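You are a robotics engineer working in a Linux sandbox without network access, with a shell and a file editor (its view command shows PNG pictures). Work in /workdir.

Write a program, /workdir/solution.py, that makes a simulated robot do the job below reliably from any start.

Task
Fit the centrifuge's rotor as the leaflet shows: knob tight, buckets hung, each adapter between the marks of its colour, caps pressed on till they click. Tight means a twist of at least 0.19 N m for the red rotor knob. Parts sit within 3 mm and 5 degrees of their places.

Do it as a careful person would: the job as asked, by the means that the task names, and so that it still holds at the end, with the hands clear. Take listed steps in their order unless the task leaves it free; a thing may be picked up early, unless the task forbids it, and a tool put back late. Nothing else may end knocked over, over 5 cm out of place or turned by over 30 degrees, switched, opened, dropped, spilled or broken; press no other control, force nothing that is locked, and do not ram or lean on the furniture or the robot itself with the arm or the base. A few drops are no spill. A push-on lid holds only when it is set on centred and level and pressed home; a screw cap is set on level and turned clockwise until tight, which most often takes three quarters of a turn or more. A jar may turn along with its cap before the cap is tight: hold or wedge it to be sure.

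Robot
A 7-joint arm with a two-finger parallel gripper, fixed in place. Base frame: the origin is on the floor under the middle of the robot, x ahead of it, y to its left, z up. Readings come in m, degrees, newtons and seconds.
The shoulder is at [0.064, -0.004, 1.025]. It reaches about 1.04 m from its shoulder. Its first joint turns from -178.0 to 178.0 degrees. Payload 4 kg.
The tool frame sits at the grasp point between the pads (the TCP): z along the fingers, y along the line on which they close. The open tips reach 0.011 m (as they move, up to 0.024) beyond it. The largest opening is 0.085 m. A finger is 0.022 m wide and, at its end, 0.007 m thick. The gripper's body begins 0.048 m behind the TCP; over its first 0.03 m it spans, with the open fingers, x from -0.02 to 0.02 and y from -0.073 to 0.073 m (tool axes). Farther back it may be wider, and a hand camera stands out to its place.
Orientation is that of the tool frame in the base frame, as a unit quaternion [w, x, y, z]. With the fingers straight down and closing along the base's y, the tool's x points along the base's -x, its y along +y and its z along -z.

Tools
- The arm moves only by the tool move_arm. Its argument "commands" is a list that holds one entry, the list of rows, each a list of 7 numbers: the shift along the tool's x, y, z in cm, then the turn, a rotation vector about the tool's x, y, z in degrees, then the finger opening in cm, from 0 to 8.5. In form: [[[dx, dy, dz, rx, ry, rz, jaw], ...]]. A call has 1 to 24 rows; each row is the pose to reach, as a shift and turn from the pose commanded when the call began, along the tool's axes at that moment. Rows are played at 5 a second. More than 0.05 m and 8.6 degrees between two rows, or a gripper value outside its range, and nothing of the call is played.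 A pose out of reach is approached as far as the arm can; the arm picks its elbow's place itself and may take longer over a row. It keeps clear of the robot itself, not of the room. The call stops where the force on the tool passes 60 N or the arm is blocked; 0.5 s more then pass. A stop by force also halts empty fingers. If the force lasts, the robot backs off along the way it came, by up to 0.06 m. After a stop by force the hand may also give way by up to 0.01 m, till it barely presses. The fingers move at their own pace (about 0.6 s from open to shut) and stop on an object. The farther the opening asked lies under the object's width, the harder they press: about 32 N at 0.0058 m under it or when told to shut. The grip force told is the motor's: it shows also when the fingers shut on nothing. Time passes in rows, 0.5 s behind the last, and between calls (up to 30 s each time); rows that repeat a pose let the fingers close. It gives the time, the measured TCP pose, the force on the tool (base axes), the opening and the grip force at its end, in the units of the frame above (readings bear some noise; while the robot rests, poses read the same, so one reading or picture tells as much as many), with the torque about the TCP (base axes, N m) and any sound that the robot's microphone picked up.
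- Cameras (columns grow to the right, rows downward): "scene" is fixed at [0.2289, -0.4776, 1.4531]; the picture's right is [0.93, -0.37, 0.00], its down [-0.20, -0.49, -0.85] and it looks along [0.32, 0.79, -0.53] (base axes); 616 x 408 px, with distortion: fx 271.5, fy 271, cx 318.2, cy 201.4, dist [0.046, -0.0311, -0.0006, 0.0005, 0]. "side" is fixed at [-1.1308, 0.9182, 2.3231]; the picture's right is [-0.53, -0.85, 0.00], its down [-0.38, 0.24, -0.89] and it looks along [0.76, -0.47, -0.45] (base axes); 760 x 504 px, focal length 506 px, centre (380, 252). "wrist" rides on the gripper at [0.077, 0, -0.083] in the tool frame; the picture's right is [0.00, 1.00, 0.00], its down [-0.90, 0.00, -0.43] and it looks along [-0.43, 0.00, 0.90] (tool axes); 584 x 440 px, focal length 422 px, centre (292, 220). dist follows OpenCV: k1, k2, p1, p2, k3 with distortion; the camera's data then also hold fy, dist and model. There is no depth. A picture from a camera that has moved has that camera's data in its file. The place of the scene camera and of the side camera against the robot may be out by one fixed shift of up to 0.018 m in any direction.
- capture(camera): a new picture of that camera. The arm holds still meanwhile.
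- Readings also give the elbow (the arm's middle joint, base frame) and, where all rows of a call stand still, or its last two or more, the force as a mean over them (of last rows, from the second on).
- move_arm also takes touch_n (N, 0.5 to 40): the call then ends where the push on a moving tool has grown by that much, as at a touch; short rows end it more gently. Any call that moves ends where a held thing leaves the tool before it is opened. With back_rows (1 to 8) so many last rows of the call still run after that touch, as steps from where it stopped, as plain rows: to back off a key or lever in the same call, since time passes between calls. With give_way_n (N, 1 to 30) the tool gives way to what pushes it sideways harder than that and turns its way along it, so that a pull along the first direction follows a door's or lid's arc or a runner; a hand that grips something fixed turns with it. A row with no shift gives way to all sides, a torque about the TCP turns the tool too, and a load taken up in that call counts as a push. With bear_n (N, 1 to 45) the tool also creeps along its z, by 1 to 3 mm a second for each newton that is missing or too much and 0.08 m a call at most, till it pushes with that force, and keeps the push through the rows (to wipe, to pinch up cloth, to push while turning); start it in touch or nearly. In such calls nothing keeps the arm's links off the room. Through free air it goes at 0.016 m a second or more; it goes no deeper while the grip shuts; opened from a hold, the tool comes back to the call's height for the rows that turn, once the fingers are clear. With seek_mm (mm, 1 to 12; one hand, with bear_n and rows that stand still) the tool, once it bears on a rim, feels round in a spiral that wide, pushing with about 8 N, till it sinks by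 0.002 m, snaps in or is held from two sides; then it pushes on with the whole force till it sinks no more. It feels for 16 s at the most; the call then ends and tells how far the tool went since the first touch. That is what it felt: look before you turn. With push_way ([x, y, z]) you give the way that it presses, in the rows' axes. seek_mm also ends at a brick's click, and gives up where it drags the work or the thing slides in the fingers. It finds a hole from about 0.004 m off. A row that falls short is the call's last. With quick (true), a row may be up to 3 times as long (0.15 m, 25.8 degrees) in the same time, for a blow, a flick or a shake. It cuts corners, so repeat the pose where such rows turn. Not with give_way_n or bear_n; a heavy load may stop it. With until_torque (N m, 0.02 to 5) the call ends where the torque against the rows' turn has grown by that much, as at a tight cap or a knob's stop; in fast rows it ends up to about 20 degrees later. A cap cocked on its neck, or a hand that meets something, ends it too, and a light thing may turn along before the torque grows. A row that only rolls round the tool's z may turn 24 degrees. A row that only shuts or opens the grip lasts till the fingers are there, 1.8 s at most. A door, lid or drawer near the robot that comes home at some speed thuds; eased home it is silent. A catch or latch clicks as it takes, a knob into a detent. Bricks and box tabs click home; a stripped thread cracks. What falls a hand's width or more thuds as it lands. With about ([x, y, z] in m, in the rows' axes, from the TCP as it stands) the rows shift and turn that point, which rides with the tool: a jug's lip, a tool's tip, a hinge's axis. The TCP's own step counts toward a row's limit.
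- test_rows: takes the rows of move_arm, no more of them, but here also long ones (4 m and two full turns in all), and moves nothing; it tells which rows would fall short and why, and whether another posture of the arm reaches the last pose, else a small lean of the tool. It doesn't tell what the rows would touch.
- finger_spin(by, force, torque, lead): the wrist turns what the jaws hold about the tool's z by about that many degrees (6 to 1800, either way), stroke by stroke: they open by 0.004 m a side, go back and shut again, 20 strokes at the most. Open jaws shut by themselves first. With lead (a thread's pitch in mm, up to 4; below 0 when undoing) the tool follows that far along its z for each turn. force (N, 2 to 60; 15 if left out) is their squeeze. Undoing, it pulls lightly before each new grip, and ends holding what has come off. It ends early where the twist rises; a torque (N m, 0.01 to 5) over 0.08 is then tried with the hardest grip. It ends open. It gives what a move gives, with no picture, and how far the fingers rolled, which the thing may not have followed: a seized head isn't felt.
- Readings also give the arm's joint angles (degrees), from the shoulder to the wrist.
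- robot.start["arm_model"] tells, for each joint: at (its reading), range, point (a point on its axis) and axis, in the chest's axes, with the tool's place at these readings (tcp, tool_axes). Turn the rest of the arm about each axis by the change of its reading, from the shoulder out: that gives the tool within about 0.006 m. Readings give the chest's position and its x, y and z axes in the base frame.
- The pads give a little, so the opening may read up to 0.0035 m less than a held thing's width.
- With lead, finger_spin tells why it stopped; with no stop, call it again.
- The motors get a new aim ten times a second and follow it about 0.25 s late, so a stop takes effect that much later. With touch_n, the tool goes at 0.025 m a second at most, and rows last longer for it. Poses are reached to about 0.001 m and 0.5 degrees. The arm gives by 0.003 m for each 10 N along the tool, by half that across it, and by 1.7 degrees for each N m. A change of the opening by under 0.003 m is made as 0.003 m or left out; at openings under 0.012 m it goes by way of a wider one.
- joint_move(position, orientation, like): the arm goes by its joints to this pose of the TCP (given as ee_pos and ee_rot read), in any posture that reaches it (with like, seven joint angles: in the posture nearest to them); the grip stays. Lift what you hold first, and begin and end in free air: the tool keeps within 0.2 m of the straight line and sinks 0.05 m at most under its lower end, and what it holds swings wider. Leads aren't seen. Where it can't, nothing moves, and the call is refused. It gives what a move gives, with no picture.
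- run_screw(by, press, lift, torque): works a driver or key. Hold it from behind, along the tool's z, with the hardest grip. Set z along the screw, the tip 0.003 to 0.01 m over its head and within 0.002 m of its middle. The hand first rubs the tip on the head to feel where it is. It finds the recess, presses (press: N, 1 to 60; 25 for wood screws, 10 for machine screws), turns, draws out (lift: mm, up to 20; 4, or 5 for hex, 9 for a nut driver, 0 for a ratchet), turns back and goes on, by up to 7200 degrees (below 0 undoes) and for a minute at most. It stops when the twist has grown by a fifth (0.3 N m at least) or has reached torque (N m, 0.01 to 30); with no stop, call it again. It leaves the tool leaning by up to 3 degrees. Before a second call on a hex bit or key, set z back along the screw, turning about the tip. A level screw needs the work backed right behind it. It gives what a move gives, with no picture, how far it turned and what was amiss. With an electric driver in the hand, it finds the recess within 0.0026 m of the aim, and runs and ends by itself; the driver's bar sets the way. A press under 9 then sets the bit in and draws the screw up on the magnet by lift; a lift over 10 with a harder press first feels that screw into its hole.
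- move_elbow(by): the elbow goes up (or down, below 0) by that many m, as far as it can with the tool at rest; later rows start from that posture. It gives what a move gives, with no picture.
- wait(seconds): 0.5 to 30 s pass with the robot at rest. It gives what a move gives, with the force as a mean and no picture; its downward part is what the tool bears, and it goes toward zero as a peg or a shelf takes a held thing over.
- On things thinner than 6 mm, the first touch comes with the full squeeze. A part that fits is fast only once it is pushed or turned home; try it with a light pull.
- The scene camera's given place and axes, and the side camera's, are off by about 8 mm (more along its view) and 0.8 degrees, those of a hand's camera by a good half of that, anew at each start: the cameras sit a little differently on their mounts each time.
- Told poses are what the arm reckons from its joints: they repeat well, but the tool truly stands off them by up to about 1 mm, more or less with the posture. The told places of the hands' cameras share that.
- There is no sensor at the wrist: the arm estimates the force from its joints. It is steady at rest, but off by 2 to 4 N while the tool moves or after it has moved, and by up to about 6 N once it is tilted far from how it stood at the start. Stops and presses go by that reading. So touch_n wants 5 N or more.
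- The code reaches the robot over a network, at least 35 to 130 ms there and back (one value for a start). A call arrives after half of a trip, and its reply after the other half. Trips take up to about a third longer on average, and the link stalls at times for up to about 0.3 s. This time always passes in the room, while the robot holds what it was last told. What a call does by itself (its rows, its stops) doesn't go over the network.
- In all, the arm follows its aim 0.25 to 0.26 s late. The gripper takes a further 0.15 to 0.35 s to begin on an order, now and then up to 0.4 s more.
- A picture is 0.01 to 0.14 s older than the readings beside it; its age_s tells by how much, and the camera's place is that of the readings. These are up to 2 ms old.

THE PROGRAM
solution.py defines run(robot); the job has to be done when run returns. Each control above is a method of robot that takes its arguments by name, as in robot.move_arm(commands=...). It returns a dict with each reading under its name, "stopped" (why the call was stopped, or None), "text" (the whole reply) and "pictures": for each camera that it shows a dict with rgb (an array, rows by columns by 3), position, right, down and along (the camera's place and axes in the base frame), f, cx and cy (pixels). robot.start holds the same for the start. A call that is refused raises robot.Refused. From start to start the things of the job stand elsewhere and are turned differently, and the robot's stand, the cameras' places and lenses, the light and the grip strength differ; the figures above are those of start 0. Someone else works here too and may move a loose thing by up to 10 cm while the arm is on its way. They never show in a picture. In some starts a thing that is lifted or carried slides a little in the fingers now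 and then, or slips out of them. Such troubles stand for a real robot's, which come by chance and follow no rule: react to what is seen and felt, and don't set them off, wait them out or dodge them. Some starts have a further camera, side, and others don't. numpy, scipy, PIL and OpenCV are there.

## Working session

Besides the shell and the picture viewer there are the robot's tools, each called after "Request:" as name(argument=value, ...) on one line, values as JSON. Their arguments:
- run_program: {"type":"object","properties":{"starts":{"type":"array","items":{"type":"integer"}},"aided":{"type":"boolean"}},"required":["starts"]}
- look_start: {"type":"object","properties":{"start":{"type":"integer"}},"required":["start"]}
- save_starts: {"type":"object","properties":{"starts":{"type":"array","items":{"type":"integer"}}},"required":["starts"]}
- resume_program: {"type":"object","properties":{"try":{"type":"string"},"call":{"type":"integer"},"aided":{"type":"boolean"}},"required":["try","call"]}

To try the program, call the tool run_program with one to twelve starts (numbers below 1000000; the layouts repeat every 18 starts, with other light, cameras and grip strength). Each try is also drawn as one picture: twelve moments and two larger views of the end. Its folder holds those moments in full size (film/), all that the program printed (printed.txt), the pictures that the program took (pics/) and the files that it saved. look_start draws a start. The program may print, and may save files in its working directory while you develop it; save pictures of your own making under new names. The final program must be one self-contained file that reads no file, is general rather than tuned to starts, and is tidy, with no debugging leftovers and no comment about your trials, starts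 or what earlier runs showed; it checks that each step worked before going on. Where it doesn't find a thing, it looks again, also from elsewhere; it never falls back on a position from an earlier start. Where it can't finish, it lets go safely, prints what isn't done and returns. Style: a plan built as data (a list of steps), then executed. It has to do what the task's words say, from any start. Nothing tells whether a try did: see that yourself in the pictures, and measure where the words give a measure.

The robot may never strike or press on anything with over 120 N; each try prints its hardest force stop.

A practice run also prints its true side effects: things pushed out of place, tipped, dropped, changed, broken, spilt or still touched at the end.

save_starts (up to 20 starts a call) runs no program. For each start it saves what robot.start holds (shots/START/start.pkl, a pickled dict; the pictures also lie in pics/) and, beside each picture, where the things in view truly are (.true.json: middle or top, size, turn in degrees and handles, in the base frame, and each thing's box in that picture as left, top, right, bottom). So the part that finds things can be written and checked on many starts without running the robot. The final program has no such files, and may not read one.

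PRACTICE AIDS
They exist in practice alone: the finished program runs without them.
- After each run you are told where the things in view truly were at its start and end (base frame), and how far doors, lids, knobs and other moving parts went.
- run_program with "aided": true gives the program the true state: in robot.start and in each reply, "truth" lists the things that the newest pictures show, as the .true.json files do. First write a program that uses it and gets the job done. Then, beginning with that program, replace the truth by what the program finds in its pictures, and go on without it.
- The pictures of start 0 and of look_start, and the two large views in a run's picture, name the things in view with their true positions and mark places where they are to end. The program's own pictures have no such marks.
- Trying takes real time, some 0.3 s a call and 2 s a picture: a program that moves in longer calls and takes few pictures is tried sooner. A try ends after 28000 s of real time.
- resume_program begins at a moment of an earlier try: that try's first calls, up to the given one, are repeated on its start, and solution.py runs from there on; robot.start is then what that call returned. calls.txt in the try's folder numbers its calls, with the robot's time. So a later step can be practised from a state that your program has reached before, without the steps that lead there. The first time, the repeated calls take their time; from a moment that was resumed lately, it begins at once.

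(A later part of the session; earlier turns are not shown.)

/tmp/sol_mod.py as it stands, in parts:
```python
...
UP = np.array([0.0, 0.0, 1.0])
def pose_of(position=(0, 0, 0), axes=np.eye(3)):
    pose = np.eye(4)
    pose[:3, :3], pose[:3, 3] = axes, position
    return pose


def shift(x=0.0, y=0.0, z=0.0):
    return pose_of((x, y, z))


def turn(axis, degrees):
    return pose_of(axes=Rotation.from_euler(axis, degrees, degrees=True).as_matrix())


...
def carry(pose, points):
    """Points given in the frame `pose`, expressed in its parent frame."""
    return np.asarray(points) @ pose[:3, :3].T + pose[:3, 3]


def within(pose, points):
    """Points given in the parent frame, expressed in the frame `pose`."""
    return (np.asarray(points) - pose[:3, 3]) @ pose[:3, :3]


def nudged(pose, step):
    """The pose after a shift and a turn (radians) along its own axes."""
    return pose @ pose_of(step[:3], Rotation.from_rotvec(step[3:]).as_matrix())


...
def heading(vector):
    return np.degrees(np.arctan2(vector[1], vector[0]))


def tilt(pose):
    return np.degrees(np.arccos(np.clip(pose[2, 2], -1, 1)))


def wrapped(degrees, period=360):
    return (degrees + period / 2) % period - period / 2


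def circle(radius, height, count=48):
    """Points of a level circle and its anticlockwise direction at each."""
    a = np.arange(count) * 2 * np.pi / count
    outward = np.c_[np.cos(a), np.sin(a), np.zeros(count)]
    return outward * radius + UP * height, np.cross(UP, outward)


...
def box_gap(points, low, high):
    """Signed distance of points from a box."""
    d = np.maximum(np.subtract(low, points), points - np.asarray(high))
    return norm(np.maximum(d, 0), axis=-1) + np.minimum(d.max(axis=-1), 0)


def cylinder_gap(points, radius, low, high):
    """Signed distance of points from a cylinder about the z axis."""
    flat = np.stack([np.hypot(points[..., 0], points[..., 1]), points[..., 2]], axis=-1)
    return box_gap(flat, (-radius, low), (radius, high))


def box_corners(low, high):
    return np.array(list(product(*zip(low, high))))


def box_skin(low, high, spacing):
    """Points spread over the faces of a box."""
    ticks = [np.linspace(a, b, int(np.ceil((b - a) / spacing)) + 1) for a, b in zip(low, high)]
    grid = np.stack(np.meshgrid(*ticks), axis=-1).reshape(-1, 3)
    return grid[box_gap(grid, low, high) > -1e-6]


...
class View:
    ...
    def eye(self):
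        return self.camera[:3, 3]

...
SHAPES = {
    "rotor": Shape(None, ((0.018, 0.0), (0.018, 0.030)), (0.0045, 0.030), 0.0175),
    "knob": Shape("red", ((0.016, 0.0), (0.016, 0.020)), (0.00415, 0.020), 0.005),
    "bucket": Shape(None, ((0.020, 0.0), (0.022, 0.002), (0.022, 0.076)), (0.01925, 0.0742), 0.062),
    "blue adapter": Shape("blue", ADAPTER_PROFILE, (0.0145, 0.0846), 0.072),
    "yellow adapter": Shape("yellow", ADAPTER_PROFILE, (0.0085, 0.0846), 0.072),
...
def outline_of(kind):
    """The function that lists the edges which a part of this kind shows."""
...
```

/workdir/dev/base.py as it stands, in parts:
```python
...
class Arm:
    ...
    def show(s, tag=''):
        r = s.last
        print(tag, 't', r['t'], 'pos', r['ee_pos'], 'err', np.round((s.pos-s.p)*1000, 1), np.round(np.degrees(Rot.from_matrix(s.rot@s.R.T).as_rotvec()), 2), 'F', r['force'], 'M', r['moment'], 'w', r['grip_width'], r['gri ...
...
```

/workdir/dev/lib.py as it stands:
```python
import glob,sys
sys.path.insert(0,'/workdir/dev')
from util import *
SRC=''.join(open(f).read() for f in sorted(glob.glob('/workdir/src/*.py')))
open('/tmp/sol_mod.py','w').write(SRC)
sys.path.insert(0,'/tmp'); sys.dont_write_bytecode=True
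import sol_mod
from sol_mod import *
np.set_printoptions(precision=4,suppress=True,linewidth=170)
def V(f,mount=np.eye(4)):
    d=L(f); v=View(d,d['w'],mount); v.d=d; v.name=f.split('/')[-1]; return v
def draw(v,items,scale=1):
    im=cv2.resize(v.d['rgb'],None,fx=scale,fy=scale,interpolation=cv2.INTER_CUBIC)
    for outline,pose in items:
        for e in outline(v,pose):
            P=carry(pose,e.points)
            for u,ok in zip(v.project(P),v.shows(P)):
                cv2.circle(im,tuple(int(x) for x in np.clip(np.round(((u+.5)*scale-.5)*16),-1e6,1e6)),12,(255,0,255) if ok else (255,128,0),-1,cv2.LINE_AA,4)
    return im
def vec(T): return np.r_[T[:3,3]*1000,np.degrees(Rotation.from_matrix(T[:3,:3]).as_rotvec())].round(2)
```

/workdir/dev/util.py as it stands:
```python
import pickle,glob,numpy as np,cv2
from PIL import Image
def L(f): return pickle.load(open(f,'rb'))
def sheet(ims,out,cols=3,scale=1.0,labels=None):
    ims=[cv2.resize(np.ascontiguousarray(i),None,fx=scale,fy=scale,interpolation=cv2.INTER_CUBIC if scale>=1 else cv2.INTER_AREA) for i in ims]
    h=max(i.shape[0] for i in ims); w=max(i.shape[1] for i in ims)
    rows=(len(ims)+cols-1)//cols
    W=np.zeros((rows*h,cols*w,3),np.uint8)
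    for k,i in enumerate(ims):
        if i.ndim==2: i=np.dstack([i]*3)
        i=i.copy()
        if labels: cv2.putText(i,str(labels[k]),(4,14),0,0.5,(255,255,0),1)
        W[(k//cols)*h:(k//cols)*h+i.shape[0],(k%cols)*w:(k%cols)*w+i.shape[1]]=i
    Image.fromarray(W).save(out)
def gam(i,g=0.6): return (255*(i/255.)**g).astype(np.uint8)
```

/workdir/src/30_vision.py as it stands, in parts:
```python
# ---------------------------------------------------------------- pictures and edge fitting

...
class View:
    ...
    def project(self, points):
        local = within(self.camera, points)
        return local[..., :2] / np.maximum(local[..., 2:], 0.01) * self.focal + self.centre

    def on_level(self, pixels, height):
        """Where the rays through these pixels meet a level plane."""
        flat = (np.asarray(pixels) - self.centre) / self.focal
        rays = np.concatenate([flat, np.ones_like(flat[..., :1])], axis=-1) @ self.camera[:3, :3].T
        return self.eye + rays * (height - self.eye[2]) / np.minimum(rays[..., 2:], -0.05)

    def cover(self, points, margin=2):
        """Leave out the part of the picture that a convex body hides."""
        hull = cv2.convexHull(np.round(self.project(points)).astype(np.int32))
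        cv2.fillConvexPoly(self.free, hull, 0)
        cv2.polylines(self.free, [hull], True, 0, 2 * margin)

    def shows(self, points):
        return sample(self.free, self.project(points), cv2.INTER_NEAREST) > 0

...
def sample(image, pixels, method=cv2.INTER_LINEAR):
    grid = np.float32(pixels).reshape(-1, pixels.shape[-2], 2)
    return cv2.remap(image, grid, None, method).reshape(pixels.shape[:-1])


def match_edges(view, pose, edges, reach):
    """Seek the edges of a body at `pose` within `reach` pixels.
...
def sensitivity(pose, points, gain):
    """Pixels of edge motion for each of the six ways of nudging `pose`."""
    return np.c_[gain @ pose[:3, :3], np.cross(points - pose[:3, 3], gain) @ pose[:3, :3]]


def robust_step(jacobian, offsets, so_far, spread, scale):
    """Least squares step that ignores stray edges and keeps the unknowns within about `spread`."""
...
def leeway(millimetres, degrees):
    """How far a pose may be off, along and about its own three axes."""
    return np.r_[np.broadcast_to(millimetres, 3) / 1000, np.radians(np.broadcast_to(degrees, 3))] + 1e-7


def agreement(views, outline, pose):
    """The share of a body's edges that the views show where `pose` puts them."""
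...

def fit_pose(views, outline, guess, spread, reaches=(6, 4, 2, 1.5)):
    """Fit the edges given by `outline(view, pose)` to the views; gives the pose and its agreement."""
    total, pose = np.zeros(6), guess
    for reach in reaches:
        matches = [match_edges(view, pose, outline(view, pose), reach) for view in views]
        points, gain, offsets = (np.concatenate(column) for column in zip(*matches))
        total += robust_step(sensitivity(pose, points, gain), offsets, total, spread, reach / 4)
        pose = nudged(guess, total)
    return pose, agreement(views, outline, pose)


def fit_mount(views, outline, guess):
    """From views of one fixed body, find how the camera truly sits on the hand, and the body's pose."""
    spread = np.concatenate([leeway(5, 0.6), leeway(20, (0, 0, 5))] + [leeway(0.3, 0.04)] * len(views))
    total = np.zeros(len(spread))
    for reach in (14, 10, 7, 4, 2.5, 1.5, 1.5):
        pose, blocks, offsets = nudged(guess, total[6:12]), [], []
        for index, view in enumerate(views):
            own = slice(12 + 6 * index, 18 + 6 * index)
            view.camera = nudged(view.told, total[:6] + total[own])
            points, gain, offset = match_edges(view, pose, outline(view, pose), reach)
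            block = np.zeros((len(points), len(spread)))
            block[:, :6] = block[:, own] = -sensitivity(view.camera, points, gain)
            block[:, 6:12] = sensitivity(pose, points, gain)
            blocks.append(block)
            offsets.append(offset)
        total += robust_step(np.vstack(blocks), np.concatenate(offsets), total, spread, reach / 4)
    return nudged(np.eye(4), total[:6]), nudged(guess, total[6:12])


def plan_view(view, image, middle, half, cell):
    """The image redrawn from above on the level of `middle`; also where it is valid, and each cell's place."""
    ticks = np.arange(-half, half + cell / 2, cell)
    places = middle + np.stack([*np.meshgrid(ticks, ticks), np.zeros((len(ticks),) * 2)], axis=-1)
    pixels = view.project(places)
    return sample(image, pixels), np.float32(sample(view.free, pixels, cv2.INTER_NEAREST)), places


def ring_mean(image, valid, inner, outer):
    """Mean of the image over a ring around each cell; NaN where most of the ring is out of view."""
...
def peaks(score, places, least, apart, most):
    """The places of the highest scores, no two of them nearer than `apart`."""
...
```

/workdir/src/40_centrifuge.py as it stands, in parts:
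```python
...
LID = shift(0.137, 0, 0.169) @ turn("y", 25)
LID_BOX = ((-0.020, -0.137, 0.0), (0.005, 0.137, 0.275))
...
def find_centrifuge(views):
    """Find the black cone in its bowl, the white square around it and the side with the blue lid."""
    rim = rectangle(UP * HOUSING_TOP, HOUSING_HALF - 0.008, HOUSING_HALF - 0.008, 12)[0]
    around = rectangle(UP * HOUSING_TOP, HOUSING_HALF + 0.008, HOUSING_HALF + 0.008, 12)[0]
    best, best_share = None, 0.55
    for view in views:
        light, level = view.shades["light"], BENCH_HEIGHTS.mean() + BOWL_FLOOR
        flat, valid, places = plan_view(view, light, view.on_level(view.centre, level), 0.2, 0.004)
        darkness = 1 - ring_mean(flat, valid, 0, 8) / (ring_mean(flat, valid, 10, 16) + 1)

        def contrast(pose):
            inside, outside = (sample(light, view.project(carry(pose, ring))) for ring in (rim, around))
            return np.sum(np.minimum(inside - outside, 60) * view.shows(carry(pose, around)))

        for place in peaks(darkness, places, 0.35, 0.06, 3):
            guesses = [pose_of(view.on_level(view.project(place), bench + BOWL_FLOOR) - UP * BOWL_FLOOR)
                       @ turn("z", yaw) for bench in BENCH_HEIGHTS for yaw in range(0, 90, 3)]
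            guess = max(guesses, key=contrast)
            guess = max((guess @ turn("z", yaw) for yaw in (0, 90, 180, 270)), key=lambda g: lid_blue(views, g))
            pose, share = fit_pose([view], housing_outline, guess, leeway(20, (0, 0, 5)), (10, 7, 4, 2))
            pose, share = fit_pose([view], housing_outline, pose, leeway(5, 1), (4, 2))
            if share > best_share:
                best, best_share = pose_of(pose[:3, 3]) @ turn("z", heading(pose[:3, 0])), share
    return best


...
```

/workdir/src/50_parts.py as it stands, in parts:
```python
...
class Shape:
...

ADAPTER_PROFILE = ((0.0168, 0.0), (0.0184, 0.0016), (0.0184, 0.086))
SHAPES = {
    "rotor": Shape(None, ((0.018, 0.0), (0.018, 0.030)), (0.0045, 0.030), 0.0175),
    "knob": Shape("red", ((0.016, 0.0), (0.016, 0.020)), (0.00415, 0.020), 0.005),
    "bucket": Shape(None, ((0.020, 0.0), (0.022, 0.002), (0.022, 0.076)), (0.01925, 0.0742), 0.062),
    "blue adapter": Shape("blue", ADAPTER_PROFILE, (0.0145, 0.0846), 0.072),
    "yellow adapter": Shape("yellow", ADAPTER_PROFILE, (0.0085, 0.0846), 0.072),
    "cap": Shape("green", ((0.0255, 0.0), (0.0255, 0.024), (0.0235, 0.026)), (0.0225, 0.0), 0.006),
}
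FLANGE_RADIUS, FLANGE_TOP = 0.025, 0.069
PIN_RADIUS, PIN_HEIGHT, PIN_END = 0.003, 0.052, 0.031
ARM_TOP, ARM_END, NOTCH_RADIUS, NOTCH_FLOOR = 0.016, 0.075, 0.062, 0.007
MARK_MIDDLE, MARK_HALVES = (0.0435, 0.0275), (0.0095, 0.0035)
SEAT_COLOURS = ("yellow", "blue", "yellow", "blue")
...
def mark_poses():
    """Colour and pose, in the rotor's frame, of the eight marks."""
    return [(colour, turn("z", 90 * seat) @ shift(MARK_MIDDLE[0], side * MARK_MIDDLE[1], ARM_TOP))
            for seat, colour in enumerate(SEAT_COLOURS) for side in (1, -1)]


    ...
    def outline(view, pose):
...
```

```bash
cd /workdir && cat >> dev/lib.py <<'E'
KIND={'rotor':'rotor','rotor bucket':'bucket','green bucket cap':'cap','blue tube adapter':'blue adapter','yellow tube adapter':'yellow adapter','red rotor knob':'knob'}
E
cat > /tmp/t3.py <<'E'
import sys; sys.path.insert(0,'/workdir/dev')
from lib import *
M=L('/tmp/M.pkl'); ims=[]
for nm in ('knob','adapter','cap','bucket'):
  for s,w in ((3,'held'),(6,'pre')):
    m,c=M[s]
    f=glob.glob(f'runs/008_start{s}/*{w}{nm}.pkl') or glob.glob(f'runs/008_start3/*{w}{nm}.pkl')
    if 'start3' in f[0]: m,c=M[3]
    v=V(f[0],m)
    ts=[t for t in v.d['truth'] if t['name'].endswith(nm)]
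    t=min(ts,key=lambda t:norm((t['centre']-v.tool[:3,3])[:2])); k=KIND[t['name']]
    g=pose_of(np.array(t['centre'])-UP*SHAPES[k].height/2)@turn('z',heading(v.tool[:3,0]))
    p,sh=fit_pose([v],outline_of(k),g,leeway((3,3,0),0))
    sc=3 if w=='held' else 6
    if nm=='knob': sc=int(sc*1.5)
    im=draw(v,[(outline_of(k),p)],sc); u=(v.project(carry(p,[0,0,SHAPES[k].height*.75]))*sc).astype(int)
    ims.append(gam(im[u[1]-330:u[1]+330,u[0]-240:u[0]+240]))
sheet(ims[::2]+ims[1::2],'v/a.png',4)
E
python /tmp/t3.py
```

```text
(no output)
```

View /workdir/v/a.png

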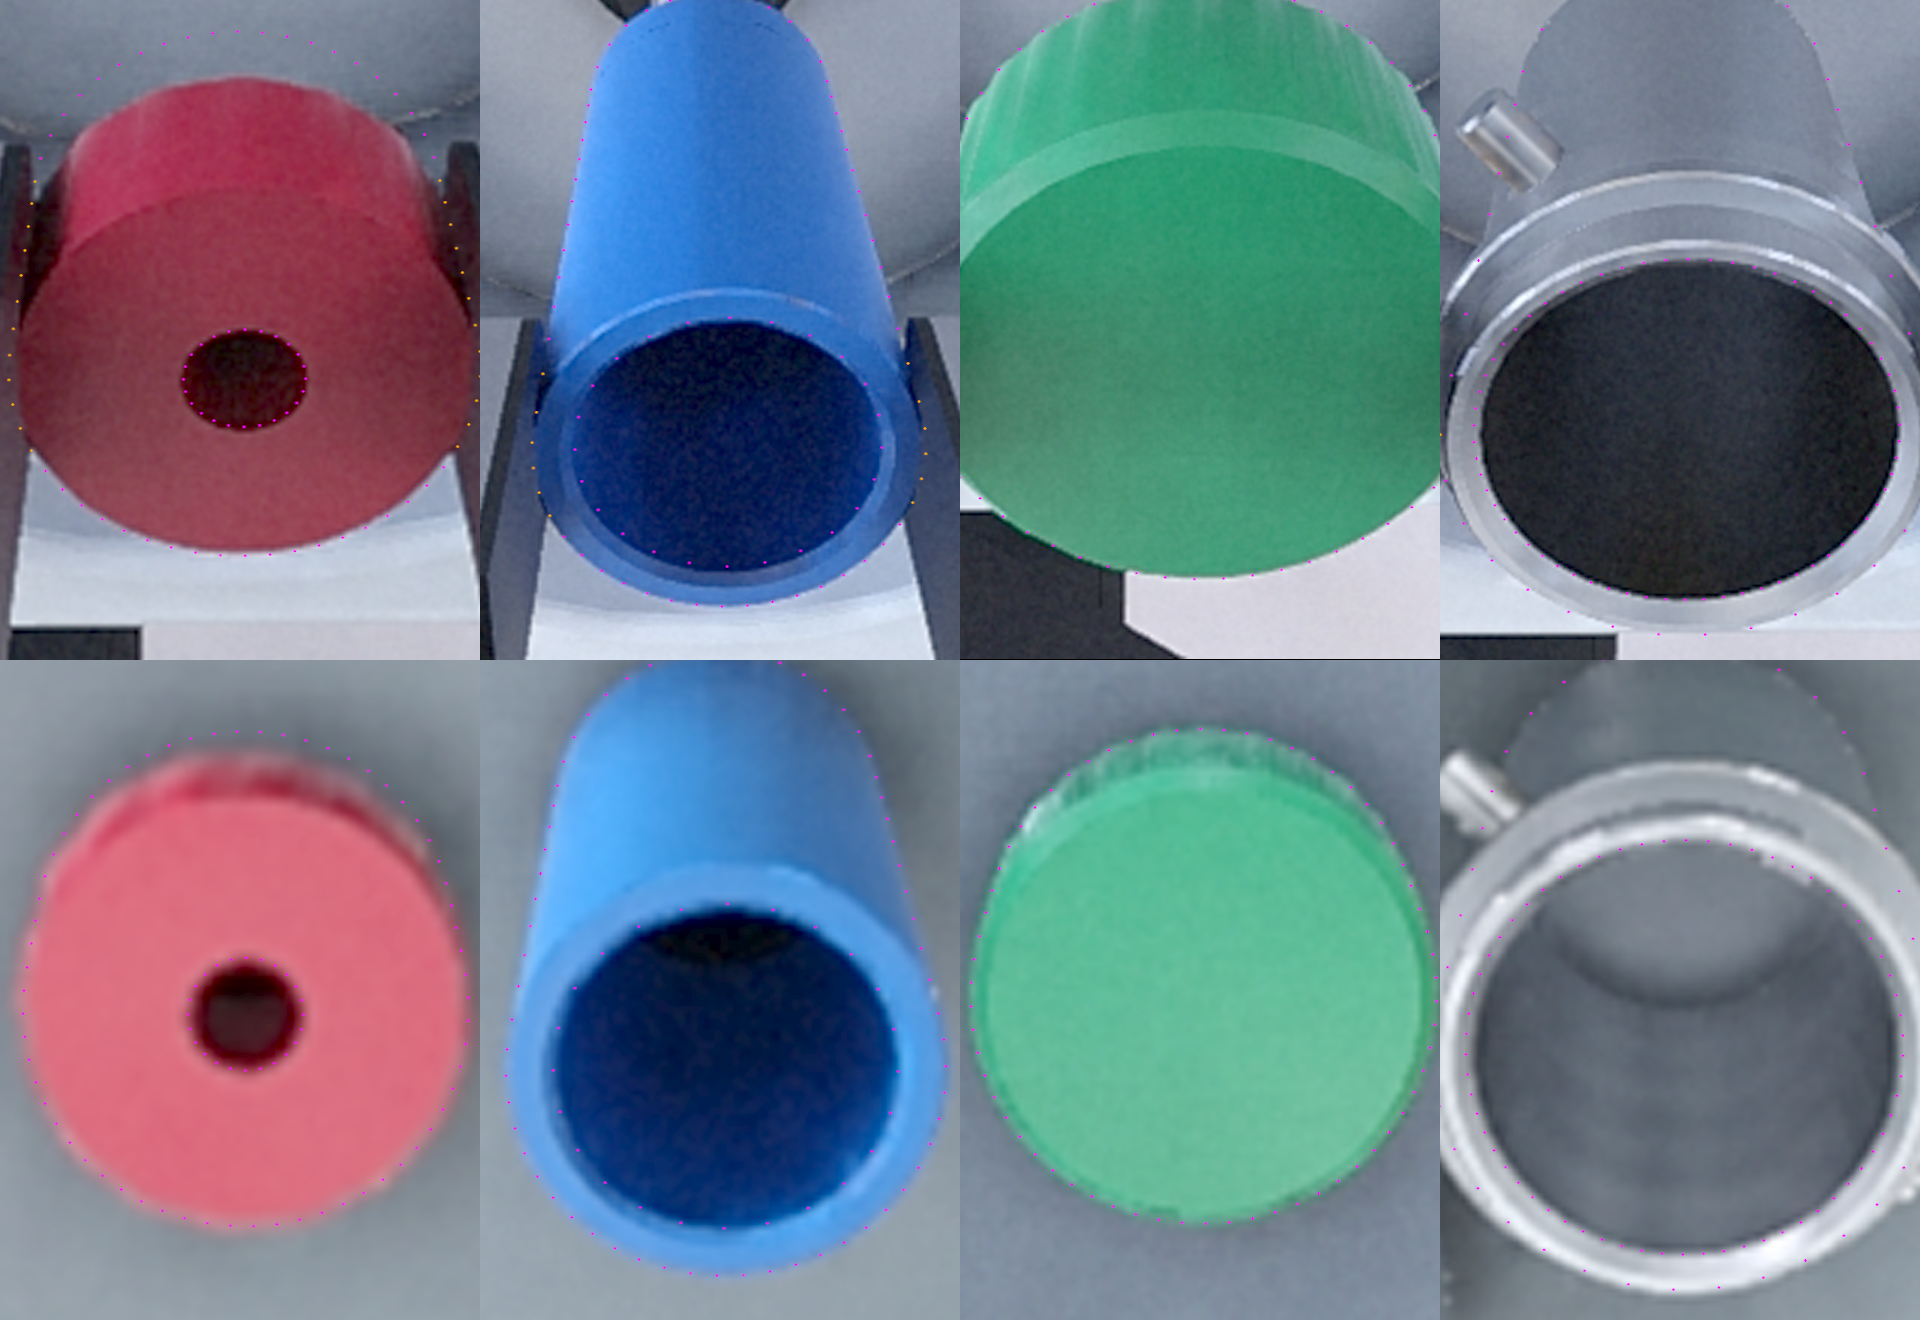

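```bash
cd /workdir && cat > /tmp/t3.py <<'E'
import sys; sys.path.insert(0,'/workdir/dev')
from lib import *
from scipy.optimize import minimize
import dataclasses
M=L('/tmp/M.pkl')
D={}
for s in (1,2,3,5,6):
    m,c=M[s]
    for f in sorted(glob.glob(f'runs/008_start{s}/*.pkl')):
        if 'pre' in f or ('held' in f and s!=5):
            v=V(f,m); nm=f.split('pre' if 'pre' in f else 'held')[-1][:-4]
            ts=[t for t in v.d['truth'] if t['name'].endswith(nm)]
            t=min(ts,key=lambda t:norm((t['centre']-v.tool[:3,3])[:2])); k=KIND[t['name']]
            g=pose_of(np.array(t['centre'])-UP*SHAPES[k].height/2)@turn('z',t['yaw'] if k=='rotor' else heading(v.tool[:3,0]))
            D.setdefault(k,[]).append((v,g,'held' in f))
def mk(k,x):
    x=x/1000
    if k=='knob': return dict(profile=((.008,0),(x[0],x[1]),(x[2],.02)),mouth=(x[3],x[4]))
    if k=='cap': return dict(profile=((x[0],0),(x[1],x[2]),(x[3],.026)))
    return dict(profile=((x[0],0),(x[1],x[2]),(x[1],SHAPES[k].height)),mouth=(x[3],x[4]))
for k,x0 in (('knob',[16,7,16,4.15,20]),('cap',[25.5,25.5,24,23.5]),('blue adapter',[16.8,18.4,1.6,14.5,84.6]),('bucket',[20,22,2,19.25,74.2])):
    def cost(x,pr=False):
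        SHAPES[k]=dataclasses.replace(SHAPES[k],**mk(k,x)); tot=0
        for v,g,h in D[k]:
            p,sh=fit_pose([v],outline_of(k),g,leeway((3,3,.15),(.1,.1,0) if h else 0),(4,2))
            o=np.nan_to_num(match_edges(v,p,outline_of(k)(v,p),3)[2],nan=2); tot+=np.log1p((np.minimum(abs(o),2)/.4)**2).mean()
            if pr:
                p,sh=fit_pose([v],outline_of(k),g,leeway(3,(3,3,0) if h else 0)); print('   ',h,round(sh,2),vec(inv(g)@p).round(1))
        return tot
    x0=np.array(x0,float); r=minimize(cost,x0,method='Nelder-Mead',options=dict(initial_simplex=np.vstack([x0,x0+.4*np.eye(len(x0))]),maxfev=150))
    print(k,len(D[k]),cost(x0),r.fun,r.x); cost(r.x,True)
ims=[]
for s in (2,6,11,12,3,16):
    j=__import__('json').load(open(f'shots/{s}/pics/000_scene.true.json'))['things']; im=L(f'shots/{s}/start.pkl')['pictures']['scene']['rgb']
    for t in j:
        if 'knob' in t['name'] and 'box' in t:
            b=t['box']; ims.append(cv2.resize(im[max(b[1]-5,0):b[3]+5,max(b[0]-5,0):b[2]+5],(300,300),interpolation=cv2.INTER_CUBIC))
sheet(ims,'v/a.png',6)
E
python /tmp/t3.py
```

```text
knob 9 8.120698299333075 5.451688261218652 [15.9613  7.0014 15.8256  4.1497 20.4978]
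    False 0.98 [ 0.4  0.4 -0.2  0.   0.   0. ]
    True 0.97 [ 0.3 -0.1  0.5 -0.2  0.2 -0. ]
    False 0.84 [ 1.   0.6 -0.   0.  -0.   0. ]
    True 0.97 [ 1.3 -0.2 -0.8 -0.  -0.8 -0. ]
    False 0.97 [-0.   0.4 -0.8  0.   0.  -0. ]
    True 0.97 [ 0.7  0.5 -0.2  0.2  0.6  0. ]
    False 0.91 [ 0.3  1.   0.4  0.  -0.   0. ]
    False 0.98 [ 0.2  0.8 -0.4  0.  -0.  -0. ]
    True 0.95 [ 0.5 -0.5  0.1  0.2  0.  -0. ]
cap 6 4.339555779157191 3.5526087047066888 [25.3445 25.5788 23.7246 23.4883]
    False 0.94 [ 0.4  0.3 -0.3  0.   0.   0. ]
    False 0.95 [ 0.9 -0.5 -0.5  0.   0.  -0. ]
    True 0.83 [ 0.3  0.3 -0.2  1.3 -1.1 -0. ]
    False 0.97 [-0.4  0.5  0.1  0.  -0.   0. ]
    True 0.93 [ 0.3  0.2  0.2  0.9 -1.7  0. ]
    False 0.95 [-0.  -0.2  0.1  0.   0.   0. ]
blue adapter 7 5.229072647217676 3.3615357861269515 [16.9634 18.4215  1.4231 14.4575 85.5724]
    False 0.97 [ 0.1 -0.3 -0.1 -0.  -0.   0. ]
    True 0.97 [-0.6 -0.4  0.5 -0.2  0.1 -0. ]
    False 1.0 [ 0.1 -0.4 -0.6 -0.   0.  -0. ]
    True 0.97 [-0.4  0.2  0.1 -0.2  0.1 -0. ]
    False 0.99 [ 0.5  0.9 -0.7  0.   0.   0. ]
    False 0.98 [ 0.3  0.1 -1.2 -0.   0.  -0. ]
    True 0.96 [ 0.1 -0.4 -0.5 -0.4  0.2 -0. ]
bucket 9 13.6437107619317 13.127297084704741 [20.2732 21.9272  2.309  19.1383 74.1932]
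    False 0.63 [ 1.7  0.1  2.7 -0.   0.   0. ]
    True 0.75 [ 0.2 -0.2  0.3  0.1 -0.1  0. ]
    False 0.68 [ 1.5  0.9  1.4 -0.   0.   0. ]
    True 0.78 [ 0.9  0.  -0.7  0.2 -0.1  0. ]
    False 0.64 [ 1.   0.9  1.8 -0.   0.  -0. ]
    True 0.75 [-0.   0.8 -0.1  0.3  0.1  0. ]
    False 0.61 [ 1.   0.4  1.2 -0.   0.   0. ]
    False 0.69 [ 0.7  0.6  1.1 -0.   0.  -0. ]
    True 0.76 [ 0.6  0.4 -0.3  0.2 -0.3 -0. ]
```

```bash
cd /workdir && python - <<'E'
s=open('src/50_parts.py').read()
s=s.replace('((0.0168, 0.0), (0.0184, 0.0016), (0.0184, 0.086))','((0.0169, 0.0), (0.0184, 0.0015), (0.0184, 0.086))')
s=s.replace('((0.016, 0.0), (0.016, 0.020)), (0.00415, 0.020), 0.005','((0.008, 0.0), (0.0159, 0.007), (0.0159, 0.020)), (0.00415, 0.020), 0.004')
s=s.replace('0.0846), 0.072','0.0855), 0.074').replace('(0.01925, 0.0742), 0.062','(0.0192, 0.0742), 0.061')
s=s.replace('((0.0255, 0.0), (0.0255, 0.024), (0.0235, 0.026)), (0.0225, 0.0), 0.006','((0.0254, 0.0), (0.0255, 0.024), (0.0235, 0.026)), (0.0225, 0.0), 0.004')
s=s.replace('(0.0435, 0.0275), (0.0095, 0.0035)','(0.0435, 0.0275), (0.00955, 0.00355)').replace('(0.0045, 0.030), 0.0175','(0.0046, 0.030), 0.018')
s+='''@dataclass(eq=False)
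class Part:
    kind: str
    pose: np.ndarray

    @property
    def middle(self):
        return carry(self.pose, UP * SHAPES[self.kind].height / 2)

    @property
    def skin(self):
        return carry(self.pose, skin_of(self.kind))

    def gap(self, points):
        """Distance of points from this part."""
        shape, local = SHAPES[self.kind], within(self.pose, points)
        gaps = [cylinder_gap(local, shape.radius, 0, shape.height)]
        if self.kind == "rotor":
            folded = np.concatenate([np.sort(abs(local[..., :2])), local[..., 2:]], axis=-1)
            gaps += [box_gap(folded, (ARM_INNER, -1, 0), (ARM_OUTER, ARM_END, ARM_TOP)),
                     box_gap(folded, (-1, -1, 0), (ARM_OUTER, ARM_OUTER, ARM_TOP))]
        elif self.kind == "bucket":
            gaps += [cylinder_gap(local, FLANGE_RADIUS, FLANGE_TOP - 0.0025, FLANGE_TOP),
                     cylinder_gap((local - UP * PIN_HEIGHT)[..., [0, 2, 1]], PIN_RADIUS, -PIN_END, PIN_END)]
        return np.min(gaps, axis=0)


@lru_cache
def skin_of(kind):
    """Points spread over a part's surface."""
    shape = SHAPES[kind]
    points = [circle(shape.radius, height, 20)[0] for height in np.linspace(0, shape.height, 6)]
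    if kind == "rotor":
        arm = box_skin((-ARM_END, ARM_INNER, 0), (ARM_END, ARM_OUTER, ARM_TOP), 0.016)
        points += [carry(turn("z", 90 * seat), arm) for seat in range(4)]
    elif kind == "bucket":
        points += [circle(FLANGE_RADIUS, FLANGE_TOP, 20)[0], [(0, y, PIN_HEIGHT) for y in (PIN_END, -PIN_END)]]
    return np.vstack(points)


def resting(kind, stance):
    """The part's pose over the point of a level surface that lies under its middle."""
    shape = SHAPES[kind]
    lean, height = {"upright": (0, shape.height / 2), "lying": (90, shape.radius),
                    "inverted": (180, shape.height / 2)}[stance]
    return shift(z=height) @ turn("y", lean) @ shift(z=-shape.height / 2)


def settle(views, kind, guess):
    """Fit a part that rests on a level surface; gives its pose and the agreement."""
    middle = Part(kind, guess).middle
    can_turn = kind == "rotor" or abs(guess[2, 2]) < 0.9
    pose, share = fit_pose(views, outline_of(kind), guess, leeway((4, 4, 0.2), (0, 0, 6 * can_turn)), pose_of(middle))
    if kind == "bucket" and not can_turn:
        pose, contrast = pin_direction(views, pose)
    return pose, share


def pin_direction(views, pose):
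    """Turn a bucket's pose about its axis onto its bright pins; also gives how clearly they show."""
    yaws = np.arange(0.0, 360.0, 1.0)
    strips = [[(x, y, PIN_HEIGHT) for x in xs for y in (0.024, 0.026, 0.028, 0.030)]
              for xs in ((-0.002, 0, 0.002), (-0.006, -0.005, -0.004), (0.004, 0.005, 0.006))]
    local = np.einsum("aij,snj->sani", Rotation.from_euler("z", yaws[:, None], degrees=True).as_matrix(), strips)
    total, count = np.zeros(len(yaws)), np.zeros(len(yaws))
    for view in views:
        eye, points = within(pose, view.eye), carry(pose, local)
        shown = view.shows(points)
        for radius, height in ((FLANGE_RADIUS, FLANGE_TOP - 0.002), SHAPES["bucket"].profile[-1]):
            crossing = local + (eye - local) * (height - PIN_HEIGHT) / (eye[2] - PIN_HEIGHT)
            shown &= norm(crossing[..., :2], axis=-1) > radius + 0.001
        pin, left, right = sample(view.shades["light"], view.project(points))
        total += np.sum((np.tanh((pin - left) / 25) + np.tanh((pin - right) / 25)) / 2 * shown.all(axis=0), axis=1)
        count += np.sum(shown.all(axis=0), axis=1)
    score = total.reshape(2, -1).sum(axis=0) / (count.reshape(2, -1).sum(axis=0) + 3)
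    near = score.argmax() + np.arange(-10, 11)
    weights = np.maximum(score[near % 180] - 0.6 * score.max(), 1e-9)
    return pose @ turn("z", wrapped(np.average(near, weights=weights), 180)), score.max()


def colour_guesses(view, kind, level):
    """Poses in which a coloured part on this level would best fill the largest patch of its colour."""
    shape = SHAPES[kind]
    mask = view.mask(shape.colour) & view.free
    scale = view.focal / (view.eye[2] - level)
    stances = [resting(kind, "upright"), resting(kind, "inverted")]
    stances += [turn("z", yaw) @ resting(kind, "lying") for yaw in range(0, 360, 10)]
    _, labels, stats, _ = cv2.connectedComponentsWithStats(mask)
    area = stats[labels, cv2.CC_STAT_AREA] / (scale ** 2 * 2 * shape.radius * shape.height)
    mask[(area < 0.2) | (area > 12)] = 0
    signed = np.float32(view.free) * (2.0 * np.float32(mask) - 1)
    thickness = cv2.distanceTransform(cv2.morphologyEx(mask, cv2.MORPH_CLOSE, np.ones((9, 9))), cv2.DIST_L2, 5)
    half = int(scale * (shape.height + 2 * shape.radius))
    for _ in range(6):
        _, thickest, _, seed = cv2.minMaxLoc(thickness)
        if thickest < 0.005 * scale:
            return
        around = cv2.getRectSubPix(signed, (2 * half + 1,) * 2, seed)
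        guesses = []
        for stance in stances:
            middle = Part(kind, stance).middle
            pose = pose_of(view.on_level(seed, level + middle[2]) - middle) @ stance
            hull = cv2.convexHull(np.int32(np.round(view.project(Part(kind, pose).skin) - seed + half)))
            stencil = cv2.fillConvexPoly(np.zeros_like(around), hull, 1.0)
            _, overlap, _, best = cv2.minMaxLoc(cv2.filter2D(around, -1, stencil, borderType=cv2.BORDER_CONSTANT))
            place = view.on_level(np.add(seed, best) - half, level + middle[2]) - middle
            guesses.append((overlap, pose_of(place) @ stance))
        guesses = guesses[:2] + sorted(guesses[2:], key=lambda guess: -guess[0])[:3]
        yield [pose for _, pose in guesses]
        filled = view.project(Part(kind, max(guesses, key=lambda guess: guess[0])[1]).skin)
        cv2.fillConvexPoly(thickness, cv2.convexHull(np.int32(filled)), 0)
        cv2.circle(thickness, seed, int(thickest) + 2, 0, -1)


def rotor_guesses(view, level):
    """Poses in which the rotor's marks would fall on patches of their colours."""
    masks = {colour: view.mask(colour) & view.free for colour in ("yellow", "blue")}
    scale = view.focal / (view.eye[2] - level)
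    guesses = []
    for colour, mask in masks.items():
        for contour in cv2.findContours(mask, cv2.RETR_EXTERNAL, cv2.CHAIN_APPROX_NONE)[0]:
            if not 30e-6 < cv2.contourArea(contour) / scale ** 2 < 250e-6:
                continue
            patch = view.on_level(contour[:, 0], level + ARM_TOP)
            yaw = heading(np.linalg.svd(patch - patch.mean(axis=0))[2][0])
            guesses += [pose_of(patch.mean(axis=0)) @ turn("z", yaw + off) @ inv(mark)
                        for own, mark in mark_poses()[:4] if own == colour for off in (0, 180, -5, 5, 175, 185)]

    def hits(pose):
        return sum(sample(masks[colour], view.project((pose @ mark)[None, :3, 3]))[0] for colour, mark in mark_poses())

    yield [pose for pose in sorted(guesses, key=hits)[-3:] if hits(pose) >= 4]


def bucket_guesses(view, level):
    """Places where a bright ring of a standing bucket's size shows."""
    top = SHAPES["bucket"].mouth[1]
    reach = min(0.3, view.eye[2] - level - top)
    light, valid, places = plan_view(view, view.rgb.min(axis=2), view.on_level(view.centre, level + top), reach, 0.001)
    ring, inside, outside = (ring_mean(light, valid, *radii) for radii in ((19.5, 22), (15, 18), (28, 32)))
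    for place in peaks(1 - np.maximum(inside, outside) / (ring + 10), places, 0.25, 0.04, 6):
        yield [pose_of(place - UP * top)]


def find_parts(view, kind, level):
    """Parts of one kind that rest on this level, in plain view."""
    if SHAPES[kind].colour:
        groups = colour_guesses(view, kind, level)
    else:
        groups = (rotor_guesses if kind == "rotor" else bucket_guesses)(view, level)
    for guesses in groups:
        fits = [settle([view], kind, guess) for guess in guesses]
        if fits:
            pose, share = max(fits, key=lambda fit: evidence([view], outline_of(kind), fit[0]) + 3 * fit[0][2, 2])
            yield Part(kind, pose), share


'''
s=s.replace('ARM_TOP, ARM_END, NOTCH_RADIUS, NOTCH_FLOOR = 0.016, 0.075, 0.062, 0.007','ARM_INNER, ARM_OUTER, ARM_END, ARM_TOP = 0.0235, 0.0315, 0.075, 0.016\nNOTCH_RADIUS, NOTCH_FLOOR = 0.062, 0.007')
open('src/50_parts.py','w').write(s)
s=open('src/30_vision.py').read()
a=s.index('def fit_pose'); b=s.index('def fit_mount')
s=s[:a]+'''def evidence(views, outline, pose):
    """By how many the edge points that speak for a pose outnumber those that speak against it."""
    offsets = np.concatenate([match_edges(view, pose, outline(view, pose), 2)[2] for view in views])
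    return np.sum(2 / (1 + np.nan_to_num(offsets, nan=3) ** 2) - 1)


def fit_pose(views, outline, guess, spread, pivot=None, reaches=(6, 4, 2, 1.5)):
    """Fit the edges given by `outline(view, pose)` to the views; gives the pose and its agreement.

    `spread` is the leeway along and about the axes of `pivot`, by default the body's own frame.
    """
    pivot = guess if pivot is None else pivot
    total, pose = np.zeros(6), guess
    for reach in reaches:
        matches = [match_edges(view, pose, outline(view, pose), reach) for view in views]
        points, gain, offsets = (np.concatenate(column) for column in zip(*matches))
        total += robust_step(sensitivity(nudged(pivot, total), points, gain), offsets, total, spread, reach / 4)
        pose = nudged(pivot, total) @ inv(pivot) @ guess
    return pose, agreement(views, outline, pose)


'''+s[b:]
open('src/30_vision.py','w').write(s)
s=open('src/40_centrifuge.py').read()
s=s.replace('5)), (10, 7, 4, 2))','5)), reaches=(10, 7, 4, 2))').replace('leeway(5, 1), (4, 2))','leeway(5, 1))')
open('src/40_centrifuge.py','w').write(s)
E
cat > /tmp/t4.py <<'E'
import sys; sys.path.insert(0,'/workdir/dev')
from lib import *
import time,collections
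M=L('/tmp/M.pkl'); st=collections.defaultdict(list); T=collections.Counter(); n=0
for s in (1,2,3,4,5,6):
    m,c=M[s]
    for f in sorted(glob.glob(f'runs/008_start{s}/*.pkl')):
        if 'held' in f or 'spin' in f: continue
        v=V(f,m); n+=1
        v.cover(carry(c,box_corners((-.135,-.135,.149),(.135,.135,.15)))); v.cover(carry(c@LID,box_corners(*LID_BOX)))
        tr=[t for t in v.d['truth'] if t['name'] in KIND]
        for k in SHAPES:
            t0=time.time(); F=list(find_parts(v,k,c[2,3])); T[k]+=time.time()-t0; hit=[]
            for p,sh in F:
                ts=[t for t in tr if KIND[t['name']]==k and norm(t['centre']-p.middle)<.006]
                vis=v.shows(p.skin).mean()
                pc=pin_direction([v],p.pose)[1] if k=='bucket' else 0
                if ts and abs(ts[0]['tilt']-tilt(p.pose))<20:
                    hit.append(id(ts[0]))
                    if vis>.8: st[k].append((sh,norm(ts[0]['centre']-p.middle)*1000,abs(wrapped(heading(p.pose[:3,0])-ts[0]['yaw'],180)) if k in('rotor','bucket') else 0,pc))
                elif sh>.4: print('FALSE',s,v.name,k,p.middle.round(3),round(tilt(p.pose)),'share %.2f vis %.2f pin %.2f'%(sh,vis,pc),len(ts))
            for t in tr:
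                if KIND[t['name']]==k and id(t) not in hit and v.shows(Part(k,pose_of(t['centre']-UP*SHAPES[k].height/2)).skin).mean()>.9: print('MISS',s,v.name,k,t['centre'],t['tilt'])
for k in st: print(k,len(st[k]),T[k]/n,'\n',np.percentile(st[k],[0,5,50,95,100],axis=0).T.round(2))
E
python /tmp/t4.py
```

```text
FALSE 1 006_leaf.pkl knob [0.583 0.98  0.756] 90 share 0.53 vis 1.00 pin 0.00 0
FALSE 1 006_leaf.pkl bucket [0.435 0.785 0.779] 0 share 0.43 vis 1.00 pin 0.19 0
FALSE 1 014_side.pkl knob [0.909 0.258 0.756] 90 share 0.46 vis 0.51 pin 0.00 0
FALSE 2 001_survey.pkl knob [0.905 0.28  0.755] 90 share 0.61 vis 0.67 pin 0.00 0
FALSE 2 001_survey.pkl knob [0.905 0.28  0.755] 90 share 0.61 vis 0.68 pin 0.00 0
FALSE 2 002_survey.pkl knob [0.906 0.282 0.755] 90 share 0.66 vis 0.38 pin 0.00 0
FALSE 2 006_leaf.pkl knob [0.748 1.006 0.749] 0 share 0.67 vis 0.93 pin 0.00 0
FALSE 2 006_leaf.pkl knob [0.621 0.933 0.755] 90 share 0.50 vis 1.00 pin 0.00 0
FALSE 2 007_side.pkl bucket [0.486 0.762 0.777] 0 share 0.53 vis 0.80 pin 0.26 0
FALSE 3 002_survey.pkl knob [0.901 0.216 0.756] 90 share 0.68 vis 0.53 pin 0.00 0
FALSE 3 002_survey.pkl knob [0.901 0.216 0.756] 90 share 0.68 vis 0.54 pin 0.00 0
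FALSE 3 006_leaf.pkl knob [0.776 0.804 0.756] 90 share 0.56 vis 1.00 pin 0.00 0
FALSE 3 006_leaf.pkl knob [0.641 0.783 0.756] 90 share 0.66 vis 1.00 pin 0.00 0
FALSE 5 000_survey.pkl knob [0.092 0.538 0.75 ] 180 share 0.84 vis 1.00 pin 0.00 1
MISS 5 000_survey.pkl knob [0.095, 0.535, 0.75] 0
FALSE 5 001_survey.pkl cap [0.508 0.832 0.765] 90 share 0.42 vis 0.42 pin 0.00 0
FALSE 5 006_leaf.pkl knob [0.872 0.793 0.756] 90 share 1.00 vis 0.56 pin 0.00 0
FALSE 5 006_leaf.pkl knob [0.724 0.773 0.756] 90 share 0.52 vis 1.00 pin 0.00 0
FALSE 6 006_leaf.pkl knob [0.583 0.947 0.756] 90 share 0.56 vis 1.00 pin 0.00 0
FALSE 6 006_leaf.pkl knob [0.468 0.877 0.755] 90 share 0.52 vis 1.00 pin 0.00 0
FALSE 6 008_prerotor.pkl bucket [0.296 0.465 0.778] 0 share 0.40 vis 1.00 pin 0.21 0
rotor 22 0.02311619690486363 
 [[0.97 0.97 1.   1.   1.  ]
 [0.13 0.2  0.71 1.37 1.71]
 [0.   0.01 0.25 0.48 0.53]
 [0.   0.   0.   0.   0.  ]]
knob 22 0.11361633879797799 
 [[0.81 0.81 0.94 1.   1.  ]
 [0.43 0.47 0.94 1.62 1.89]
 [0.   0.   0.   0.   0.  ]
 [0.   0.   0.   0.   0.  ]]
blue adapter 41 0.18685072660446167 
 [[0.84 0.92 0.99 1.   1.  ]
 [0.43 0.46 0.87 2.29 2.34]
 [0.   0.   0.   0.   0.  ]
 [0.   0.   0.   0.   0.  ]]
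yellow adapter 35 0.11149360452379499 
 [[0.92 0.93 0.99 1.   1.  ]
 [0.34 0.43 0.87 1.39 1.82]
 [0.   0.   0.   0.   0.  ]
 [0.   0.   0.   0.   0.  ]]
bucket 76 0.1535479724407196 
 [[0.5  0.56 0.73 0.84 0.85]
 [0.14 0.48 0.92 1.64 2.03]
 [0.01 0.07 0.85 2.36 3.79]
 [0.21 0.42 0.72 0.77 0.8 ]]
cap 62 0.14433891006878444 
 [[0.66 0.7  0.92 1.   1.  ]
 [0.23 0.48 1.14 2.09 2.46]
 [0.   0.   0.   0.   0.  ]
 [0.   0.   0.   0.   0.  ]]
```

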